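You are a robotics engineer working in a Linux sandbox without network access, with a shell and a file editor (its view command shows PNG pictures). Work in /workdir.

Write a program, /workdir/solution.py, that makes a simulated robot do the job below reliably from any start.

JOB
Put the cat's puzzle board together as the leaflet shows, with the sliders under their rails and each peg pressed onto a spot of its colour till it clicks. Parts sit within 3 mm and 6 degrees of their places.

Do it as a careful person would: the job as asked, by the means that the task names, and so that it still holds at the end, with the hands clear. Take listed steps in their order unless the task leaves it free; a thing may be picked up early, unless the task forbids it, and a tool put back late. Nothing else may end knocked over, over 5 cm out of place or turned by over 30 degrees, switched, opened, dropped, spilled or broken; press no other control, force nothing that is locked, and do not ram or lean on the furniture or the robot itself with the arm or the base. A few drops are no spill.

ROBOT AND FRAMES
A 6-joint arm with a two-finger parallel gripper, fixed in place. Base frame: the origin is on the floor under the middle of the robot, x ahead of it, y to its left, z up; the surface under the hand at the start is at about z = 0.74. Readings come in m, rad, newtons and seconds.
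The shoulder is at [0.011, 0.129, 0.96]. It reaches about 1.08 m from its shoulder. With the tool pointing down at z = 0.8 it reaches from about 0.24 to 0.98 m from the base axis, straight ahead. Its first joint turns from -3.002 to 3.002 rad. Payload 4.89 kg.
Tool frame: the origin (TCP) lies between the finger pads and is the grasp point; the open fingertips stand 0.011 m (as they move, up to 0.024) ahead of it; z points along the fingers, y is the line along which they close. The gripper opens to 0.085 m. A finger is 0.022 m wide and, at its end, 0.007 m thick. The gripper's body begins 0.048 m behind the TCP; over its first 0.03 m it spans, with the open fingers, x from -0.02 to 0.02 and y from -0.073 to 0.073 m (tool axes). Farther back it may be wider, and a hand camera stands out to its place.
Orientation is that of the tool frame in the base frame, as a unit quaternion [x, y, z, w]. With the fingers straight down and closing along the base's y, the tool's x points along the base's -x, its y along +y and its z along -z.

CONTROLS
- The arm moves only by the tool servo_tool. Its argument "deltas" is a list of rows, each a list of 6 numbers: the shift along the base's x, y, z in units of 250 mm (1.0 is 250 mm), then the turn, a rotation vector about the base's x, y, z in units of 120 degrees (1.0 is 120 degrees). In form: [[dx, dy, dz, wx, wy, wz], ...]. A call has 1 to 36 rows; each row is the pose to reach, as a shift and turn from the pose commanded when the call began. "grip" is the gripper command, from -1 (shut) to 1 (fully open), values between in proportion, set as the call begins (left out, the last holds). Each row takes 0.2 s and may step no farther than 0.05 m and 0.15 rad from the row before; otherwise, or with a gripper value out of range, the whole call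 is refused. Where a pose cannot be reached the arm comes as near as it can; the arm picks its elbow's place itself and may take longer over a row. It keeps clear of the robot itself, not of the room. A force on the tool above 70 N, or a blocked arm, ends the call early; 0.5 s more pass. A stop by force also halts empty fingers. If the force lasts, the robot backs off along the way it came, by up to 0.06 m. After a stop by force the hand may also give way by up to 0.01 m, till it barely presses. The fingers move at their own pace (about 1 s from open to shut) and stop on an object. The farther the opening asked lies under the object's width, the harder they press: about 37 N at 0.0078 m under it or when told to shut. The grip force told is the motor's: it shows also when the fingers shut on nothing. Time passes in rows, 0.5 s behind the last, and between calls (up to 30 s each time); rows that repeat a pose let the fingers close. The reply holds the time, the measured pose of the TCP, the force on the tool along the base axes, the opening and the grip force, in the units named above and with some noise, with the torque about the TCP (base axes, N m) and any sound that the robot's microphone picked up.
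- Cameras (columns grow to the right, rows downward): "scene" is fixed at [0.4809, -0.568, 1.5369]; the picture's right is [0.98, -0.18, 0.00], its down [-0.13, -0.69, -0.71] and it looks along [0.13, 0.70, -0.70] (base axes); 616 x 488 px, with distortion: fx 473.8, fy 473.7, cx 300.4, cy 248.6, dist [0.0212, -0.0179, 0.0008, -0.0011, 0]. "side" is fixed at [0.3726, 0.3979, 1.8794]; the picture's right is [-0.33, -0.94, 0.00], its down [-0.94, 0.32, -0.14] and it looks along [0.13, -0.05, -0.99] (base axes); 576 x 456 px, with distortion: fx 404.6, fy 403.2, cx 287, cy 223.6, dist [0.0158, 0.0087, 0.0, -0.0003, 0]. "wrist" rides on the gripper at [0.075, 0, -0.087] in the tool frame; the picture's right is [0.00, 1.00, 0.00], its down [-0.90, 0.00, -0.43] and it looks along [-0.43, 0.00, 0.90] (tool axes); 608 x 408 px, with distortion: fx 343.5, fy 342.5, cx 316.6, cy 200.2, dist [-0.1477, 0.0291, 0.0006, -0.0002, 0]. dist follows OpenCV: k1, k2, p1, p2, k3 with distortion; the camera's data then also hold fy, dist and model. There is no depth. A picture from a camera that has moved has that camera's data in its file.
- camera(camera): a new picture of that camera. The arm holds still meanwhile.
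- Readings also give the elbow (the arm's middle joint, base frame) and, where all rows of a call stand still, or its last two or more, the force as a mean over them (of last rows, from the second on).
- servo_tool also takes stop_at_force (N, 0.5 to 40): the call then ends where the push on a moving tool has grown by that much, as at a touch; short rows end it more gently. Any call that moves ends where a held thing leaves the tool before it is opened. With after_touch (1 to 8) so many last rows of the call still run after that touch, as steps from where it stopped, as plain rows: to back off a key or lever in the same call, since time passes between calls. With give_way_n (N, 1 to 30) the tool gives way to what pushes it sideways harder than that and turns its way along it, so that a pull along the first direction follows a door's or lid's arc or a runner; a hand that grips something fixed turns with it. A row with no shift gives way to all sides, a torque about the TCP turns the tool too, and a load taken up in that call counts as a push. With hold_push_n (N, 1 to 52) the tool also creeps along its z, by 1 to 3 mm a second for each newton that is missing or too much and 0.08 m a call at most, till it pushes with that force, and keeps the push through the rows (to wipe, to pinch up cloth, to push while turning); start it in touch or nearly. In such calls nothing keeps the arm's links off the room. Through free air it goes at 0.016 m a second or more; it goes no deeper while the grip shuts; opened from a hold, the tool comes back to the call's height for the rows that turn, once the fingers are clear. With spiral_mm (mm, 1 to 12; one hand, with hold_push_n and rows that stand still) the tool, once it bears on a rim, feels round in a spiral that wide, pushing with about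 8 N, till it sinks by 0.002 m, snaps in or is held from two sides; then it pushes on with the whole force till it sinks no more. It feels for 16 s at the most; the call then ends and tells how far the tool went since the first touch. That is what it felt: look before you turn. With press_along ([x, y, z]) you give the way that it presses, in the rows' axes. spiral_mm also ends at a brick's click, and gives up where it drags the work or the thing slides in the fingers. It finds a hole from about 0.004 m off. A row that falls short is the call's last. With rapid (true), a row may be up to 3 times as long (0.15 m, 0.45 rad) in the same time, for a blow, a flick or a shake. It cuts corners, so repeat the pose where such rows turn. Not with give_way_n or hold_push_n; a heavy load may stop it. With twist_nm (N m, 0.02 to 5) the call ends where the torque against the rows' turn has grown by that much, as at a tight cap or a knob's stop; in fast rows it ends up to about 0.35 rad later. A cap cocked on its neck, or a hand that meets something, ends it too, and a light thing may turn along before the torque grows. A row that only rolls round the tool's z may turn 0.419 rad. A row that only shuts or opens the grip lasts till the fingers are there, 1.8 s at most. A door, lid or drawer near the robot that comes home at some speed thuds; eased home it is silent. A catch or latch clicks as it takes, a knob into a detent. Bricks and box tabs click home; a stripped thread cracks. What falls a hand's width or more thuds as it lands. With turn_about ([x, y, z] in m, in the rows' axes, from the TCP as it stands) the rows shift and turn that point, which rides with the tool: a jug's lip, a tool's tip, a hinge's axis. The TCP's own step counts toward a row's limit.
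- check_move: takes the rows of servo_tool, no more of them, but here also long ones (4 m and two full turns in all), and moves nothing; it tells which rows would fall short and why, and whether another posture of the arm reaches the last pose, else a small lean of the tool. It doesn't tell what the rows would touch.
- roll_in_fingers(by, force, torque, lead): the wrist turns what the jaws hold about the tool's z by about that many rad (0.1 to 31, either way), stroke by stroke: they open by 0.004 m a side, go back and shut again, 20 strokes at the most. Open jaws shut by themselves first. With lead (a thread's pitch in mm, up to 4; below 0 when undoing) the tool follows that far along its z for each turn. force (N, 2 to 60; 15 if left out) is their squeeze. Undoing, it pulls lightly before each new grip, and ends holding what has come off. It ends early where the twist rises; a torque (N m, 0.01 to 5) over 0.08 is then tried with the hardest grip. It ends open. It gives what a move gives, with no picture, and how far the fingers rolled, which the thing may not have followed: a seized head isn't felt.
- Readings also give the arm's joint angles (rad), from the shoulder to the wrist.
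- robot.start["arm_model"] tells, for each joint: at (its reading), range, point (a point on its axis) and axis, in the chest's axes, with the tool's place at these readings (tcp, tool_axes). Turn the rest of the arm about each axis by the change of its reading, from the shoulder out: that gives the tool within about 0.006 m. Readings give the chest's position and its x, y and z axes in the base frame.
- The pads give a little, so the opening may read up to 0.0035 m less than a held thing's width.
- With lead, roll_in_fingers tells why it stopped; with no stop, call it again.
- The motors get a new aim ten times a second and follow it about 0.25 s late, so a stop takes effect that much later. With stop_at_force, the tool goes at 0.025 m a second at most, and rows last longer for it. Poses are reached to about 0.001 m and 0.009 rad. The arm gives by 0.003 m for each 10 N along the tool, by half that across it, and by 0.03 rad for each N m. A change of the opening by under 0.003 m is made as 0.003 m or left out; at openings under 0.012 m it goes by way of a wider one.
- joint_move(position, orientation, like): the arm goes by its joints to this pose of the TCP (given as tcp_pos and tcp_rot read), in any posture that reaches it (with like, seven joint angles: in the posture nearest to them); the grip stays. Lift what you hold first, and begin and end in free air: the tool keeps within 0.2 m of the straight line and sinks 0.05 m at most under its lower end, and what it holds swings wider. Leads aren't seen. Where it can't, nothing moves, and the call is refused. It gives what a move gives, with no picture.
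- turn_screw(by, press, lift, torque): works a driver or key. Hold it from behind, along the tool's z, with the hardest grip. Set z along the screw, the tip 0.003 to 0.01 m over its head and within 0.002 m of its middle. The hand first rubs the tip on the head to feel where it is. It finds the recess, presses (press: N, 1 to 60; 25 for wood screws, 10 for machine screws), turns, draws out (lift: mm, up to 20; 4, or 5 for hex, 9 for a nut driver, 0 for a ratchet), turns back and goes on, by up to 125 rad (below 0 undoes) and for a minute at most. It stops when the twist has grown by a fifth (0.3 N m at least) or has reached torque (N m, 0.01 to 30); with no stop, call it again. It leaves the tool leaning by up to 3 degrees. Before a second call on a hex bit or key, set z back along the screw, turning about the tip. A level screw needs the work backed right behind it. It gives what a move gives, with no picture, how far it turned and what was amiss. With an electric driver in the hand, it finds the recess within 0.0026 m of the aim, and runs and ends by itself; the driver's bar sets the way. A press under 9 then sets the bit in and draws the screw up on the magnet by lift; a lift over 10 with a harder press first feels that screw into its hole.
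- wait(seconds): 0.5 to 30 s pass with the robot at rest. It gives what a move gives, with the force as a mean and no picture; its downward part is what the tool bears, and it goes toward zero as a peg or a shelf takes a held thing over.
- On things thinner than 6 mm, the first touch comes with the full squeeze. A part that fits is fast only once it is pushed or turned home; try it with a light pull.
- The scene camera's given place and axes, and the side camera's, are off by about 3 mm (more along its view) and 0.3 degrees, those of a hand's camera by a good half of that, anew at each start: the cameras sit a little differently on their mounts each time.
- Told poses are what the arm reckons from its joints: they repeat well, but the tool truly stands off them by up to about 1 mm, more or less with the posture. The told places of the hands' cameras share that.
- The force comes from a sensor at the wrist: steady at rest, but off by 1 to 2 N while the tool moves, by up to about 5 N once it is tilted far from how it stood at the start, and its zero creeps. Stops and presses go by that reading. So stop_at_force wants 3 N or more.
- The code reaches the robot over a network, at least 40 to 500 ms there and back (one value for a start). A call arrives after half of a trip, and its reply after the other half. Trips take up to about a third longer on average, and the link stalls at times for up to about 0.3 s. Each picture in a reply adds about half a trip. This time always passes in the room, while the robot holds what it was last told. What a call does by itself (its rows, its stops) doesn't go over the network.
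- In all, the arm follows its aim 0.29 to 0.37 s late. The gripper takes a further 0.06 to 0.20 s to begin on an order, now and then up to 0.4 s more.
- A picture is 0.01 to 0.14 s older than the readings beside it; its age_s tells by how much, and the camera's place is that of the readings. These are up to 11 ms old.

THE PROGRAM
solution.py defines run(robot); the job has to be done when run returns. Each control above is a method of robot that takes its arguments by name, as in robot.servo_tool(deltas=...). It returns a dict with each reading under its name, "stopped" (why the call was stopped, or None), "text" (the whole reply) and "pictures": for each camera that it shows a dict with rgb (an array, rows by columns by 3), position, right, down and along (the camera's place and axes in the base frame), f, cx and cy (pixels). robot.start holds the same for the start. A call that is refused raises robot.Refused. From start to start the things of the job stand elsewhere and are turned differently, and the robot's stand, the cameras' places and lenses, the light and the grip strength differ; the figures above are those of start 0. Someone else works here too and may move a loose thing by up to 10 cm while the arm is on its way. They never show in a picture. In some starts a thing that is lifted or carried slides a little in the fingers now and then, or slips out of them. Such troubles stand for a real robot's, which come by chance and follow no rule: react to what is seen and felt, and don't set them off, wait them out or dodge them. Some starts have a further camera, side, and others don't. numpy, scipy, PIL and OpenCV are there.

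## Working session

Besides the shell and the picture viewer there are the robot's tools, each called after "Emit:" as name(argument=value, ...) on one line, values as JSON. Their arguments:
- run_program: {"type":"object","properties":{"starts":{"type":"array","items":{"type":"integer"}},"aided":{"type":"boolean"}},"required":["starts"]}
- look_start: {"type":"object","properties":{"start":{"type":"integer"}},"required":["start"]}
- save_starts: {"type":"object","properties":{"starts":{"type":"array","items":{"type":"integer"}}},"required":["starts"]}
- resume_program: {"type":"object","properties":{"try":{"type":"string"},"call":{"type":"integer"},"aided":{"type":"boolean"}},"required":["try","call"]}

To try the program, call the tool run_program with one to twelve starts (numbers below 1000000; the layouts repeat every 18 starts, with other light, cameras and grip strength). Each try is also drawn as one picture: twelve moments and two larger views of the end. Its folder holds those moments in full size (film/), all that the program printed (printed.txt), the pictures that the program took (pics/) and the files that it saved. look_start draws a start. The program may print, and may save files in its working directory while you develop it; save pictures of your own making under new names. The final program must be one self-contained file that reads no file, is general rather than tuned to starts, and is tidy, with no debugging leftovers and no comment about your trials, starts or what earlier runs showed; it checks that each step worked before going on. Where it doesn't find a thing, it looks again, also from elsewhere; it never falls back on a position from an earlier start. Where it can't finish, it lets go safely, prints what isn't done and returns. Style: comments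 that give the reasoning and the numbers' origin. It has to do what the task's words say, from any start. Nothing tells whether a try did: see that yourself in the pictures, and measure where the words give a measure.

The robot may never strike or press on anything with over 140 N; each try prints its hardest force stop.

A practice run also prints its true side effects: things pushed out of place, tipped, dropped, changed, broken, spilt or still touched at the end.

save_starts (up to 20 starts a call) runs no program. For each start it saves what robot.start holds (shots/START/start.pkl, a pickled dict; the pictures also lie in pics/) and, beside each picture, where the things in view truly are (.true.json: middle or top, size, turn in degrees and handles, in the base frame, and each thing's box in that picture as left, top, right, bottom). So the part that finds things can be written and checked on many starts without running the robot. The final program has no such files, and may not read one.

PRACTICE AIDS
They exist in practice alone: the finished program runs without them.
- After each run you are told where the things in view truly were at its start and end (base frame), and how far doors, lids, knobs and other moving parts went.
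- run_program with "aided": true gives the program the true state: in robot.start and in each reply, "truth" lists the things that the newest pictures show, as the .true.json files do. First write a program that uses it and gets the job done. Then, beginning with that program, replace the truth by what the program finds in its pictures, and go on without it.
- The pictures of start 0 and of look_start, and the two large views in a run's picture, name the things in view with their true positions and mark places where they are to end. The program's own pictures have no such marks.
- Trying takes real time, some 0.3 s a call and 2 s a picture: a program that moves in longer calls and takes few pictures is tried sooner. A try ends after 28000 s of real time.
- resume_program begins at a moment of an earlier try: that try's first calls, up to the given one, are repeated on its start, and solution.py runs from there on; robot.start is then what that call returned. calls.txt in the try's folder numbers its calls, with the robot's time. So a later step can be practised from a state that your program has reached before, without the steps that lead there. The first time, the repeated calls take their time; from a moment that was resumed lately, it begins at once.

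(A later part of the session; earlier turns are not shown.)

```bash
cd /workdir/dev; cat build.sh; wc -l src/*.py; cat src/a_geometry.py src/b_shapes.py
```

```text
#!/bin/sh
cd /workdir/dev
if [ "$1" = final ]; then cat src/*.py | grep -v '^ *note(' > ../solution.py; else cat src/*.py debug.py > ../solution.py; fi
python -c "import ast;ast.parse(open('/workdir/solution.py').read())" && wc -l ../solution.py
   79 src/a_geometry.py
  265 src/b_shapes.py
  302 src/c_vision.py
  372 src/d_world.py
  183 src/e_arm.py
  176 src/f_plan.py
  430 src/g_job.py
 1807 total
from collections import Counter, namedtuple
from functools import lru_cache
from itertools import product

import cv2
import numpy as np
from scipy.ndimage import distance_transform_edt, label, maximum_filter1d
from scipy.optimize import least_squares
from scipy.spatial import ConvexHull
from scipy.spatial.transform import Rotation

MM = 0.001
DEG = np.pi / 180
EX, EY, EZ = np.eye(3)
TABLE = 0.74  # height of the table top, given with the task


class Trouble(Exception):
    """A step did not work out; the caller looks again and decides anew."""


# ---------------------------------------------------------------- poses

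def unit(v):
    v = np.asarray(v, float)
    return v / np.maximum(np.linalg.norm(v, axis=-1, keepdims=True), 1e-12)


def turn(vector):
    return Rotation.from_rotvec(vector).as_matrix()


def pose(place=(0, 0, 0), axes=np.eye(3)):
    T = np.eye(4)
    T[:3, :3], T[:3, 3] = axes, place
    return T


def inverse(T):
    return pose(-T[:3, :3].T @ T[:3, 3], T[:3, :3].T)


def apply(T, points):
    """Points through one pose, or through each of a stack of poses."""
    if np.ndim(points) == 1:
        return T[..., :3, :3] @ points + T[..., :3, 3]
    return points @ np.swapaxes(T[..., :3, :3], -1, -2) + T[..., None, :3, 3]


def shifted(T, by):
    T = T.copy()
    T[..., :3, 3] += by
    return T


def turned(T, vector, about):
    R = turn(vector)
    return pose(about - R @ about, R) @ T


def turn_between(A, B):
    """Rotation vector, in base axes, that takes pose A's axes to pose B's."""
    return Rotation.from_matrix(B[:3, :3] @ A[:3, :3].T).as_rotvec()


def swing_to(a, b):
    """Rotation vector of the shortest turn from direction a to direction b."""
    axis = np.cross(a, b)
    if np.linalg.norm(axis) < 1e-9:
        axis = np.cross(a, EX if abs(a[0]) < 0.9 else EY)
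    return unit(axis) * np.arccos(np.clip(a @ b, -1, 1))


def blend(A, B, share):
    return pose(A[:3, 3] + share * (B[:3, 3] - A[:3, 3]), turn(share * turn_between(A, B)) @ A[:3, :3])


def heading(angle):
    return np.array([np.cos(angle), np.sin(angle), 0.0])


# ---------------------------------------------------------------- colours
# Colours are told apart by log(red / green) and log(blue / green), counted from the table's own
# green, which takes out the camera's colour cast. Each runs from a pale to a deep end; the ends
# were read off hand-camera pictures. Neutral ones are split by brightness afterwards.

(UNSEEN, BENCH, WOOD, BROWN, WHITE, GREY, BLACK, CLAY,
 RED, YELLOW, BLUE, TEAL, ORANGE, GREEN, PURPLE) = range(15)
HUES = {
    BENCH: ((0.04, 0.03), (-0.20, 0.0)), WHITE: ((0.17, 0.12), (0.26, 0.24)),
    WOOD: ((0.26, 0.0), (0.48, -0.33)), BROWN: ((0.40, 0.10), (0.70, -0.24)),
    CLAY: ((0.88, -0.27), (1.05, -0.40)), RED: ((1.05, 0.14), (2.0, 0.05)),
    YELLOW: ((0.28, -0.75), (0.45, -2.5)), ORANGE: ((0.58, -0.70), (0.90, -0.95)),
    BLUE: ((-0.18, 0.50), (-0.70, 1.05)), TEAL: ((-0.75, 0.11), (-1.5, 0.13)),
    GREEN: ((-0.28, -0.25), (-0.90, -0.85)), PURPLE: ((0.52, 0.56), (1.0, 1.3))}
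HUE_SPAN, HUE_STEP = 2.5, 0.01


def hue_chart():
    """The nearest colour for each cell of a grid over the two log ratios."""
    steps = np.arange(-HUE_SPAN, HUE_SPAN, HUE_STEP) + HUE_STEP / 2
    grid = np.stack(np.meshgrid(steps, steps, indexing="ij"), -1)
    distances = []
    for pale, deep in np.array(list(HUES.values())):
        share = np.clip((grid - pale) @ (deep - pale) / np.sum((deep - pale) ** 2), 0, 1)
        distances.append(np.linalg.norm(grid - pale - share[..., None] * (deep - pale), axis=-1))
    return np.array(list(HUES), np.uint8)[np.argmin(distances, 0)]


HUE_CHART = hue_chart()


# ---------------------------------------------------------------- shapes
# All sizes are in mm and were measured in close-ups by the hand camera. A shape is a union of
# convex pieces, each given by its corners; a part's origin is the middle of its foot, z is up.

def lathe(*profile, sides=32):
    """Round piece from (radius, height) pairs."""
    a = np.arange(sides) * 2 * np.pi / sides
    return np.vstack([np.c_[r * np.cos(a), r * np.sin(a), np.full(sides, z)] for r, z in profile]) * MM


def block(xs, ys, zs):
    return np.array([(x, y, z) for x in xs for y in ys for z in zs], float) * MM


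def slab(xs, outline):
    """Piece that has the same (y, z) outline at both x."""
    return np.array([(x, y, z) for x in xs for y, z in outline], float) * MM


def skin(pieces, gap):
    """Points on the faces of convex pieces, about `gap` apart."""
    points = []
    for piece in pieces:
        for a, b, c in piece[ConvexHull(piece).simplices]:
            n = int(max(np.linalg.norm(b - a), np.linalg.norm(c - a), np.linalg.norm(c - b)) / gap * 1.5) + 1
            i, j = np.triu_indices(n + 1)
            points.append(a + np.outer(i / n, b - a) + np.outer((n - j) / n, c - a))
    points = np.vstack(points)
    return points[np.unique(np.round(points / gap), axis=0, return_index=True)[1]]


def walls(pieces):
    """Per piece the planes (normal, offset) of its faces."""
    planes = [ConvexHull(piece).equations for piece in pieces]
    return [p[np.unique(np.round(p, 4), axis=0, return_index=True)[1]] for p in planes]


def distance_to(planes, points):
    """Distance of each point from a shape, below 0 inside; it errs on the short side at corners."""
    return np.min([(points @ p[:, :3].T + p[:, 3]).max(-1) for p in planes], 0)


class Kind:
    """What is known of one sort of part.

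    rests: turns (axis, degrees) from upright to each way it can lie on a flat top, upright first.
    holds: where the jaws can take it, as a height on its axis and the line along which they close.
    flips: turns about its middle that leave it looking the same; round parts also spin about z.
    squat: whether it falls back on its foot when let go at a slant of 40 degrees.
    """

    def __init__(self, name, colours, pieces, rests, holds, flips=(), spins=False, squat=False):
        self.name, self.colours, self.pieces, self.holds = name, colours, pieces, holds
        self.spins, self.squat = spins, squat
        self.corners = np.vstack(pieces)
        self.height = self.corners[:, 2].max()
        self.middle = EZ * self.height / 2
        self.radius = np.linalg.norm(self.corners - self.middle, axis=1).max()
        self.skin = skin(pieces, 2 * MM)
        self.planes = walls(pieces)
        self.rests = [turn(axis * angle * DEG) for axis, angle in [(EZ, 0), *rests]]
        self.alike = np.array([turned(pose(axes=turn(EZ * spin * DEG)), flip, self.middle)
                               for flip in [np.zeros(3), *flips] for spin in range(0, 360 if spins else 1, 15)])
        # Probes lie a little inside the skin, so that they show the part's colour from any side.
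        # Those of the crown lie on what faces up, where the board's colour isn't reflected.
        spread, top = (points[np.linspace(0, len(points) - 1, 48).astype(int)] for points in
                       (self.skin, self.skin[distance_to(self.planes, self.skin + EZ * 3 * MM) > 1.5 * MM]))
        self.probes = spread + 2 * MM * unit(self.skin.mean(0) - spread)
        self.crown = top + 2 * MM * unit(top.mean(0) - top)
        self.own = np.isin(np.arange(PURPLE + 1), colours)

    def headings(self, axes, degrees):
        """These axes, turned about the vertical in steps, as far as that makes a difference."""
        if self.spins and abs(axes[2, 2]) > 0.99:
            return [axes]
        return [turn(EZ * angle * DEG) @ axes for angle in range(0, 360, degrees)]

    def is_flat(self, T):
        """Whether this pose is one in which it lies on a flat top, as against leaning on something."""
        return np.max((T @ self.alike)[:, 2, :3] @ np.array(self.rests)[:, 2].T) > np.cos(1.5 * DEG)

    def lying(self, axes, spot):
        """Pose with these axes, the middle over the spot and the lowest corner level with it."""
        T = pose(spot - axes @ self.middle, axes)
        T[2, 3] = spot[2] - (self.corners @ axes[2]).min()
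        return T


def slider(colour_name, colour):
    plate = np.vstack([block((-25, 25), (-16, 16), (0, 5.5)), block((-21, 21), (-20, 20), (0, 5.5))])
    holds = [(19, heading(angle * DEG)) for angle in range(0, 180, 15)] + [(3, EX), (3, EY)]
    return Kind(colour_name + " slider", [colour], [plate, lathe((9.6, 5), (9.6, 22.5), (7.5, 25.6))],
                [(EX, 120), (EY, 129), (EX, 180)], holds, flips=[EZ * np.pi], squat=True)


def peg(name, colour, height, lean, holds):
    shape = lathe((11, 0), (11, 12), (8, height - 5), (6.1, height - 2), (3, height), sides=24)
    # Where a lying peg is hard to get at, the jaws may also close on it askew, or on its two ends.
    lying = turn(EY * lean * DEG)
    askew = [(11, heading(angle * DEG) @ lying) for angle in (42, 55, 70, 110, 125, 138)] + [(height / 2, lying[0])]
    return Kind(name, [colour], [shape], [(EY, lean), (EX, 180)], [(z, EY) for z in holds] + askew, spins=True)


def drum(colour_name, colour):
    pieces = [lathe((19.2, -32.9), (22, -31.3), (22, 31.3), (19.2, 32.9), sides=6),
              lathe((3.3, -39.4), (3.3, 39.4), sides=8)]
    flips = [(Rotation.from_rotvec(EX * k * 60 * DEG) * Rotation.from_rotvec(EZ * j * np.pi)).as_rotvec()
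             for k in range(6) for j in range(2)]
    return Kind(colour_name + " drum", [colour], [p[:, [2, 0, 1]] + EZ * 19.05 * MM for p in pieces], [],
                [(19, EY), (19, EX)], flips[1:])


HORN = np.array([(4.7, 70), (4.7, 79), (8.2, 85), (15, 85), (21.8, 75.5), (21.8, 70)])
SLIDERS = [slider("red", RED), slider("yellow", YELLOW), slider("blue", BLUE)]
PIN = Kind("stop pin", [BLACK, GREY], [lathe((8.2, 0), (9, 1.2), (9, 40.8), (7.8, 42))], [(EY, 90)],
           [(36, EY), (28, EY), (21, EY)], flips=[EX * np.pi], spins=True)
PEGS = [peg("teal peg", TEAL, 34, 100, (11.5, 14)), peg("orange peg", ORANGE, 58, 94, (14, 22))]
UPRIGHT = Kind("upright", [BROWN], [block((-6.9, 6.9), (-21.8, 21.8), (0, 70)), slab((-6.9, 6.9), HORN),
                                    slab((-6.9, 6.9), HORN * (-1, 1))], [(EY, 90), (EX, 90)],
               list(product((62, 45), (EX, EY))), flips=[EZ * np.pi])
DRUMS = [drum("purple", PURPLE), drum("green", GREEN)]
CUP = Kind("cup", [WHITE, GREY], [lathe((22, 0), (23, 1.5), (23, 36))], [(EY, 90), (EX, 180)],
           [(28, EY), (18, EY)], spins=True)
COVER = Kind("cover", [BROWN], [lathe((19, 0), (19, 6)), lathe((25, 6), (25, 9.6)),
                                lathe((9.6, 9), (9.6, 26.7), (7.3, 29.8))], [(EY, 130), (EX, 180)],
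             [(22, EY), (8, EY)], spins=True, squat=True)
KINDS = [*SLIDERS, PIN, *PEGS, UPRIGHT, *DRUMS, CUP, COVER]

# The board's origin is the middle of its underside; x runs towards the cup wells and y towards
# the slots for the uprights.
BOARD_TOP = 24
HOLE_DEPTH = 17  # of the slots, the wells and the pin's hole
TRACK_Y, MOUTH_X, PIN_X = -64, 60, 48
STUDS = [(-135 + 37 * i, 2) for i in range(6)]  # orange spots at even i, teal ones at odd i
STUD_HEIGHT = 9
SLOTS = [(-128 + 82 * i, 64) for i in range(3)]
WELLS = [(118, 62), (118, -2)]
RAILS = [block((-156, MOUTH_X), ys, (BOARD_TOP, 35)) for ys in ((-94, -79), (-49, -34))]
BOARD = [block((-160, 160), (-100, 100), (0, BOARD_TOP)), *RAILS, block((-156, -144), (-79, -49), (BOARD_TOP, 32)),
         *[block((x - 3, x + 3), (y - 3, y + 3), (BOARD_TOP, BOARD_TOP + STUD_HEIGHT)) for x, y in STUDS]]
BOARD_SKIN, BOARD_PLANES = skin(BOARD, 2.5 * MM), walls(BOARD)
RINGS = [*[(well, 23.6) for well in WELLS], ((PIN_X, TRACK_Y), 9.2), *[(stud, 8.75) for stud in STUDS]]  # holes, spots
# What on the board could be taken for a part: the coloured spots, and the dark rails and holes.
SPOTS = [lathe((radius, BOARD_TOP)) + np.r_[centre, 0] * MM for centre, radius in RINGS]
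MARKS = [*BOARD[1:], *SPOTS, *[block((x - 7, x + 7), (y - 22, y + 22), (BOARD_TOP,)) for x, y in SLOTS]]


class Place:
    """Where a part belongs. `way` is the shift (mm) from there back to where it enters its hole or track."""

    def __init__(self, kind, x, y, z, way):
        self.kind, self.pose, self.way = kind, pose(np.array([x, y, BOARD_TOP + z]) * MM), np.array(way) * MM


# The leaflet's steps 2 to 11, in their order. Its view from above has the sliders side by side in
# the middle of their track, and the purple drum nearer to the cups.
PLACES = [*[Place(kind, -103.2 + 50.5 * i, TRACK_Y, 0, (193 - 50.5 * i, 0, 0)) for i, kind in enumerate(SLIDERS)],
          Place(PIN, PIN_X, TRACK_Y, -HOLE_DEPTH, (0, 0, HOLE_DEPTH)),
          *[Place(PEGS[1 - i % 2], *STUDS[i], 0, (0, 0, STUD_HEIGHT)) for i in (1, 3, 5, 0, 2, 4)],
          *[Place(UPRIGHT, *slot, -HOLE_DEPTH, (0, 0, HOLE_DEPTH)) for slot in SLOTS],
          *[Place(kind, SLOTS[1 - i][0] + 41, SLOTS[0][1], 37, (0, 0, 35)) for i, kind in enumerate(DRUMS)],
          *[Place(CUP, *well, -HOLE_DEPTH, (0, 0, HOLE_DEPTH)) for well in WELLS],
          *[Place(COVER, *well, 13, (0, 0, 6)) for well in WELLS]]


def board_edges():
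    """Points on the edges in the board's top face, and the ways from the pale wood across them."""
    points, ways = [], []

    def line(a, b, way):
        for p in np.linspace(a, b, int(np.linalg.norm(np.subtract(a, b)) / 4) + 2):
            points.append(p)
            ways.append(way)

    line((-156, 100.1), (156, 100.1), (0, 1))
    line((66, -100.1), (156, -100.1), (0, -1))
    line((160.1, -96), (160.1, 96), (1, 0))
    line((-160.1, -26), (-160.1, 96), (-1, 0))
    for x, y in SLOTS:
        for s in (-1, 1):
            line((x - 4.5, y + 22.2 * s), (x + 4.5, y + 22.2 * s), (0, -s))
            line((x + 7.1 * s, y - 19), (x + 7.1 * s, y + 19), (-s, 0))
    for centre, radius in RINGS:
        for a in np.linspace(0, 2 * np.pi, int(radius * 1.7), endpoint=False):
            points.append(centre + radius * heading(a)[:2])
            ways.append(-heading(a)[:2])
    return np.c_[points, np.full(len(points), BOARD_TOP)] * MM, np.c_[ways, np.zeros(len(ways))]


BOARD_EDGES, BOARD_EDGE_WAYS = board_edges()
BOARD_RIM = np.any(np.abs(BOARD_EDGES[:, :2]) > np.array([160, 100]) * MM, 1)

# The leaflet is an A3 card that leans back by 30 degrees on a stand; its origin is the middle of
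# its lower edge, and x points to its back.
LEAFLET = [np.vstack([block((0, 185), (-210, 210), (0,)), block((149, 160), (-210, 210), (257,))])]
LEAFLET_FACE = [slab((-210, 210), [(0, 1.5), (149, 258)])[:, [1, 0, 2]]]
PAPER = (WHITE, GREY, WOOD)  # in warm light it has the tint of pale wood
LEAFLET_SKIN, LEAFLET_PLANES = skin(LEAFLET, 5 * MM), walls(LEAFLET)


# ---------------------------------------------------------------- the hand

OPEN = 0.085
LENS = np.array([0.075, 0, -0.0868])  # the hand camera in the tool frame, given with the task
LENS_AXES = Rotation.from_matrix(np.array([[0, 1, 0], [-0.9025, 0, -0.4308], [-0.4308, 0, 0.9025]]).T).as_matrix()


def tip_lead(opening):
    """How far the fingertips stand ahead of the TCP: they swing on links 57.5 mm long, which
    gives the task's 11 mm when open and 24 mm when shut."""
    return np.sqrt(0.0575 ** 2 - (opening / 2 - 0.0057) ** 2) - 0.033


@lru_cache(None)
def hand_shape(opening_mm):
    """Convex pieces of the hand in the tool frame (fingers first), and their planes."""
    h, tip = opening_mm / 2, tip_lead(opening_mm * MM) / MM
    finger = [block((-11, 11), (h, h + 7.5), (tip - 38, tip)),
              slab((-13, 13), [(h + 2, tip - 8), (h + 10.5, tip - 8), (h + 30, tip - 47), (h + 30, tip - 57),
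                               (h + 2, tip - 52)]),
              slab((-19.5, 19.5), [(h + 3, tip - 39), (h + 13, tip - 41), (20, -82), (7, -76)]),
              slab((-12, 12), [(h + 31, tip - 46), (h + 20, tip - 50), (25, -85), (68, -93), (67, -60)])]
    body = [block((-30, 30), (-38, 38), (-90, -64)), lathe((42, -300), (42, -84), sides=8),
            block((-15, 15), (-15, 15), (-28, 2)) @ LENS_AXES.T + LENS,
            np.vstack([block((72, 84), (-6, 6), (-112, -100)), block((35,), (-6, 6), (-140, -125))]),
            block((-60, -35), (-22, 22), (-132, -88))]
    pieces = [p * (1, side, 1) for p in finger for side in (1, -1)] + body
    return pieces, walls(pieces)


def hand(opening):
    return hand_shape(int(round(np.clip(opening, 0, OPEN) / MM)))
```

```bash
cd /workdir/dev; cat src/c_vision.py
```

```text
# ---------------------------------------------------------------- pictures

def disc(radius):
    return cv2.getStructuringElement(cv2.MORPH_ELLIPSE, (2 * radius + 1,) * 2)


class Camera:
    """What is learnt about one camera: its colour cast and how it really sits on its mount."""

    def __init__(self):
        self.cast = np.array([-0.22, -0.14, 4.85])  # the table's log ratios and log brightness
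        self.mount = np.eye(4)

    def classify(self, rgb):
        logs = np.log(rgb + 6)  # the offset tames the grain in dark pixels
        hue = np.dstack([logs[..., 0] - logs[..., 1], logs[..., 2] - logs[..., 1]])
        light = logs.mean(2)
        # Home in on the table's green from the side that faces away from the grey floor.
        hues, green = hue[::4, ::4].reshape(-1, 2), np.array([-0.35, -0.17])
        for radius in (0.25, 0.15, 0.1, 0.08):
            near = np.linalg.norm(hues - green, axis=1) < radius
            green = np.median(hues[near], 0) if near.any() else green
        if near.mean() > 0.08 and green[0] < -0.08:
            self.cast = np.r_[green, np.median(light[::4, ::4].ravel()[near])]
        cell = np.clip((hue - self.cast[:2] + HUE_SPAN) / HUE_STEP, 0, len(HUE_CHART) - 1).astype(int)
        labels = HUE_CHART[cell[..., 0], cell[..., 1]]
        level = self.cast[2]
        if near.mean() <= 0.08 and np.mean(labels == WOOD) > 0.2:
            level = np.percentile(light[labels == WOOD], 70) - 0.42  # pale wood is that much brighter
        # Dark faces take on the table's green by reflection: black looks like it, and brown like wood.
        labels[(labels == BENCH) & (light < level - 0.85)] = WHITE
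        labels[(labels == WOOD) & (light < level - 0.25)] = BROWN
        # Where two colours blur into a third, a seam under 5 px wide forms; its sides share it out.
        seam = cv2.erode(labels, disc(2)) != cv2.dilate(labels, disc(2))
        labels = labels[tuple(distance_transform_edt(seam, return_distances=False, return_indices=True))]
        neutral = labels == WHITE
        labels[neutral & (light < level - 0.15)] = GREY
        labels[neutral & (light < level - 0.85)] = BLACK
        return labels


class View:
    """One picture: its colours, the camera's geometry and, for the hand camera, the tool's pose."""

    def __init__(self, picture, camera, opening=None):
        self.camera, self.opening = camera, opening
        self.rgb = cv2.GaussianBlur(np.asarray(picture["rgb"], np.float32), (0, 0), 0.7)
        self.labels = camera.classify(self.rgb)
        axes = np.array([picture["right"], picture["down"], picture["along"]], float).T
        self.told = pose(picture["position"], Rotation.from_matrix(axes).as_matrix())
        self.focal = np.array([picture["f"], picture.get("fy", picture["f"])])
        self.centre = np.array([picture["cx"], picture["cy"]])
        self.dist = picture.get("dist", np.zeros(5))
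        self.fingers = np.zeros(self.labels.shape, bool)
        if opening is not None:
            # The camera's told pose is steadier than the reading of the tool's turn.
            self.tool = self.told @ inverse(pose(LENS, LENS_AXES))
            fingers = [apply(self.tool, piece[piece[:, 2] > -0.095]) for piece in hand(opening)[0][:8]]
            self.fingers = self.paint(fingers, grow=3)

    @property
    def eye(self):
        return self.told @ self.camera.mount

    def project(self, points, eye=None):
        eye = self.eye if eye is None else eye
        q = (points - eye[:3, 3]) @ eye[:3, :3]
        # The clip keeps the lens formula from folding far-off points back into the picture.
        x, y = (np.clip(q[..., k] / np.maximum(q[..., 2], 1e-3), -1.3, 1.3) for k in (0, 1))
        k1, k2, p1, p2, k3 = self.dist
        r = x * x + y * y
        gain = 1 + r * (k1 + r * (k2 + r * k3))
        return np.stack([x * gain + 2 * p1 * x * y + p2 * (r + 2 * x * x),
                         y * gain + 2 * p2 * x * y + p1 * (r + 2 * y * y)], -1) * self.focal + self.centre

    def pixel_size(self, point):
        return np.linalg.norm(point - self.told[:3, 3]) / self.focal[0]

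    def read(self, image, pixels, outside=0):
        u, v = np.rint(pixels[..., 0]).astype(int), np.rint(pixels[..., 1]).astype(int)
        inside = (u >= 0) & (v >= 0) & (u < image.shape[1]) & (v < image.shape[0])
        return np.where(inside, image[np.where(inside, v, 0), np.where(inside, u, 0)], outside)

    def shows(self, points, pixels):
        """Which points are in the picture and not behind a finger. The camera sits in the middle
        plane of the jaws, so nothing that lies between them is hidden by them."""
        seen = ~self.read(self.fingers, pixels, True)
        if self.opening is not None:
            between = np.abs(apply(inverse(self.tool), points)[..., 1]) < self.opening / 2 + 1.5 * MM
            seen |= between & (self.read(self.labels, pixels) != UNSEEN)
        return seen

    def hidden(self, points, solids):
        """Which points lie behind or deep in a solid; each solid is a pose and its pieces' planes."""
        behind = np.zeros(len(points), bool)
        for T, planes in solids:
            eye, ends = apply(inverse(T), self.eye[:3, 3]), apply(inverse(T), points)
            for p in planes:
                a, b = p[:, :3] @ eye + p[:, 3] + 0.7 * MM, ends @ p[:, :3].T + p[:, 3] + 0.7 * MM
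                crossing = a / np.where(a == b, 1, a - b)  # share of the line of sight at which it meets each plane
                enter = np.where(a > 0, np.where(b < 0, crossing, np.inf), 0).max(1)
                behind |= enter < np.where((a <= 0) & (b > 0), crossing, 1).min(1)
        return behind

    def colours_at(self, points):
        pixels = self.project(points)
        return np.where(self.read(self.fingers, pixels, True), UNSEEN, self.read(self.labels, pixels))

    def paint(self, pieces, grow=0):
        """Mask of the pixels that convex pieces (in the base frame) cover."""
        mask = np.zeros(self.labels.shape, np.uint8)
        for piece in pieces:
            hull = np.rint(cv2.convexHull(self.project(piece).astype(np.float32)) * 16).astype(np.int32)
            cv2.fillConvexPoly(mask, hull, 1, shift=4)
        return cv2.dilate(mask, disc(grow)) > 0

    def outline(self, pieces):
        """Points on the outline of convex pieces, every 2.5 px, with their outward normals in the picture."""
        rims = []
        for piece in pieces:
            pixels = self.project(piece)
            ring = cv2.convexHull(pixels.astype(np.float32), returnPoints=False)[:, 0]
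            if len(ring) < 3:
                continue
            ring = np.r_[ring, ring[0]]
            sides = np.diff(pixels[ring], axis=0)
            rims.append((piece[ring], pixels[ring], unit(sides[:, ::-1] * (1, -1)), np.linalg.norm(sides, axis=1)))
        points, normals = [np.zeros((0, 3))], [np.zeros((0, 2))]
        for k, (corners, _, ways, lengths) in enumerate(rims):
            ends = np.r_[0, np.cumsum(lengths)]
            at = np.arange(1, ends[-1], 2.5)
            side = np.searchsorted(ends, at) - 1
            share = ((at - ends[side]) / lengths[side])[:, None]
            spots = corners[side] * (1 - share) + corners[side + 1] * share
            pixels, free = self.project(spots), np.ones(len(at), bool)
            for _, rim, rim_ways, _ in rims[:k] + rims[k + 1:]:
                free &= (pixels @ rim_ways.T - np.sum(rim[:-1] * rim_ways, 1)).max(1) > 1
            free &= self.shows(spots, pixels)
            points.append(spots[free])
            normals.append(ways[side][free])
        return np.vstack(points), np.vstack(normals)

    def profiles(self, pixels, normals, offsets):
        """Colours along short lines through the pixels."""
        lines = (pixels[:, None] + normals[:, None] * offsets[..., None]).astype(np.float32)
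        return cv2.remap(self.rgb, lines[..., 0], lines[..., 1], cv2.INTER_LINEAR, borderMode=cv2.BORDER_REPLICATE)


def steepest(values, offsets):
    """Where each profile (sampled every half pixel) falls most steeply, and by how much a pixel."""
    fall = values[:, :-2] - values[:, 2:]
    k, rows = np.clip(fall.argmax(1), 1, fall.shape[1] - 2), np.arange(len(fall))
    a, b, c = fall[rows, k - 1], fall[rows, k], fall[rows, k + 1]
    fine = np.clip((a - c) / np.minimum(a - 2 * b + c, -1e-6) / 4, -0.5, 0.5)
    return np.broadcast_to(offsets, values.shape)[rows, k + 1] + fine, b


def part_edges(view, pieces, colours, solids, T, reach):
    """Outline points of a shape at pose T, their normals, and how far out (px) the picture has the edge."""
    points, normals = view.outline([apply(T, piece) for piece in pieces])
    seen = ~view.hidden(points, solids)
    points, normals = points[seen], normals[seen]
    if not len(points):
        return points, normals, np.zeros(0)
    pixels = view.project(points)
    steps = np.arange(-reach - 4, reach + 4) + 0.5
    labels = view.read(view.labels, pixels[:, None] + normals[:, None] * steps[:, None])
    own = np.c_[np.zeros(len(points)), np.cumsum(np.isin(labels, colours), 1)]
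    drop = 2 * own[:, 4:-4] - own[:, :-8] - own[:, 8:]  # own colour in the 4 px before, less the 4 px after
    places = np.arange(-reach, reach + 1)
    best = (drop - np.abs(places) / (reach + 1)).argmax(1)
    rows = np.arange(len(points))
    found = (drop[rows, best] >= 3) & (labels[rows, best + 6] != UNSEEN)
    # The labels give the edge to a pixel or so; the blur between the two sides' colours gives the rest.
    offsets = places[best][:, None] + np.arange(-2.5, 3.6, 0.5)
    rgb = view.profiles(pixels, normals, offsets)
    rgb -= 0.5 * rgb.mean(2, keepdims=True)  # hue counts more than brightness, which shadows change
    contrast = unit(rgb[:, :2].mean(1) - rgb[:, -2:].mean(1))
    out, _ = steepest(np.einsum("nkc,nc->nk", rgb, contrast), offsets)
    return points, normals, np.where(found, out, np.nan)


def top_edges(view, covered, T, reach):
    """As part_edges, for the edges in the board's top; `covered` masks the parts in front of it."""
    points, ways = apply(T, BOARD_EDGES), BOARD_EDGE_WAYS @ T[:3, :3].T
    pixels = view.project(points)
    along = unit(view.project(points + MM * np.cross(EZ, ways)) - pixels)
    normals = along[:, ::-1] * (1, -1)
    normals *= np.sign(np.sum(normals * (view.project(points + MM * ways) - pixels), 1))[:, None]
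    keep = ~np.any([view.read(covered | view.fingers, pixels + k * normals, True) for k in (-4, 0, 4)], 0)
    # Where the board's side shows, its lower edge may well be the stronger one.
    keep &= ~BOARD_RIM | (np.sum((view.project(points - EZ * BOARD_TOP * MM) - pixels) * normals, 1) < 1)
    points, pixels, normals = points[keep], pixels[keep], normals[keep]
    if not len(points):
        return points, normals, np.zeros(0)
    offsets = np.arange(-reach - 1, reach + 1.1, 0.5)
    out, fall = steepest(view.profiles(pixels, normals, offsets).mean(2), offsets)
    on_wood = view.read(view.labels, pixels + (out - 3)[:, None] * normals) == WOOD
    return points, normals, np.where((fall > 7) & on_wood, out, np.nan)


def fit_pose(T, views, edges, about, spread, axes=np.eye(3), reaches=(8, 5, 3)):
    """Moves a pose till the model's edges lie on those in the pictures.

    spread: how far off the pose may be, along and about `axes` through the model's point `about`.
    Returns the pose, the share of the visible edge points that agree within 1.3 px, and their number.
    """
    first, spread, agreement, count = T, np.asarray(spread, float), 0.0, 0
    for reach in reaches:
        found, count = [], 0
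        for view in views:
            points, normals, out = edges(view, T, reach)
            ok, count = np.isfinite(out), count + len(out)
            if ok.any():
                aims = view.project(points[ok]) + normals[ok] * out[ok, None]
                found.append((view, apply(inverse(T), points[ok]), normals[ok], aims))
        if sum(len(f[1]) for f in found) < 6:
            return first, 0.0, count
        for scale in (reach / 2, reach / 4, reach / 5):
            centre, rows, errors = apply(T, about), [], []
            for view, local, normals, aims in found:
                points = apply(T, local)
                pixels = view.project(points + np.vstack([np.zeros(3), np.eye(3) * 1e-4])[:, None])
                slope = np.sum((pixels[1:] - pixels[0]) * normals, -1).T / 1e-4
                rows.append(np.c_[slope @ axes, np.cross(points - centre, slope) @ axes] * spread)
                errors.append(np.sum((aims - pixels[0]) * normals, 1))
            rows, errors = np.vstack(rows), np.concatenate(errors)
            weighted = rows / (1 + (errors / scale) ** 2)[:, None]
            gone = np.r_[(centre - apply(first, about)) @ axes, turn_between(first, T) @ axes]
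            step = np.linalg.solve(weighted.T @ rows + np.eye(6), weighted.T @ errors - gone / np.maximum(spread, 1e-3))
            agreement = np.sum(np.abs(errors - rows @ step) < 1.3) / max(count, 40)  # a few points prove little
            step *= spread
            T = shifted(turned(T, axes @ step[3:], centre), axes @ step[:3])
    return T, agreement, count


FLAT = np.array([20 * MM, 20 * MM, 0, 0, 0, 30 * DEG])  # a thing on a flat top only slides and spins
FREE = np.array([15 * MM] * 3 + [20 * DEG] * 3)


def fit_part(kind, T, views, solids, spread=FLAT, **options):
    """The part's pose and the agreement, as from fit_pose; `solids` are the things that may hide it."""
    def edges(view, at, reach):
        return part_edges(view, kind.pieces, kind.colours, solids, at, reach)

    found, agreement, _ = fit_pose(T, views, edges, kind.middle, spread, **options)
    if kind.spins:  # its spin can't be seen, so it stays as it was
        found = pose(found[:3, 3], turn(swing_to(T[:3, 2], found[:3, 2])) @ T[:3, :3])
    return found, agreement


def fit_held(kind, T, view):
    """As fit_part, for a part in the jaws. They shade its sides, so only its two ends count; and the
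    pick has its pose right to half a millimetre, apart from a drum's roll."""
    def ends(view, at, reach):
        points, normals, out = part_edges(view, kind.pieces, kind.colours, [], at, reach)
        clear = abs(normals[:, 1]) > 0.5
        return points[clear], normals[clear], out[clear]

    view.labels[view.labels == CLAY] = ORANGE  # that is how it looks in the hand's shade
    spread = [0.4 * MM, 0.4 * MM, 0.3 * MM, (5 if kind in DRUMS else 0.2) * DEG, 0.3 * DEG, 0.2 * DEG]
    return fit_pose(T, [view], ends, kind.middle, spread, axes=view.tool[:3, :3], reaches=(10, 6, 3))[:2]


def fit_board(T, views, in_front, **options):
    covered = {view: view.paint(in_front + [apply(T, piece) for piece in BOARD[1:]], grow=2) for view in views}
    return fit_pose(T, views, lambda view, at, reach: top_edges(view, covered[view], at, reach), np.zeros(3),
                    FLAT / 4, **options)


def fit_leaflet(T, views, solids):
    return fit_pose(T, views, lambda view, at, reach: part_edges(view, LEAFLET_FACE, PAPER, solids, at, reach),
                    np.zeros(3), FLAT / 4)[0]


def calibrate(camera, board, views):
    """Finds how the hand camera really sits, from views of the board with the hand turned different
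    ways. The task gives the size of that error: some 2 mm and 0.2 degrees."""
    def poses(x):
        return (shifted(turned(board, EZ * x[2] * DEG, board[:3, 3]), np.r_[x[:2], 0] * MM),
                pose(x[3:6] * 2 * MM, turn(x[6:] * 0.2 * DEG)))

    def errors(x):
        T, mount = poses(x)
        return np.concatenate([np.sum((view.project(apply(T, local), view.told @ mount) - aims) * normals, 1)
                               for view, local, normals, aims in found] + [0.5 * x[3:]])

    x = np.zeros(9)
    for reach in (7, 4, 3):
        T, camera.mount = poses(x)
        found = []
        for view in views:
            covered = view.paint([apply(T, piece) for piece in BOARD[1:]], grow=2)
            points, normals, out = top_edges(view, covered, T, reach)
            ok = np.isfinite(out)
            found.append((view, apply(inverse(T), points[ok]), normals[ok],
                          view.project(points[ok]) + normals[ok] * out[ok, None]))
        x = least_squares(errors, x, loss="cauchy", f_scale=reach / 5, diff_step=None).x
    T, camera.mount = poses(x)
    return T
```

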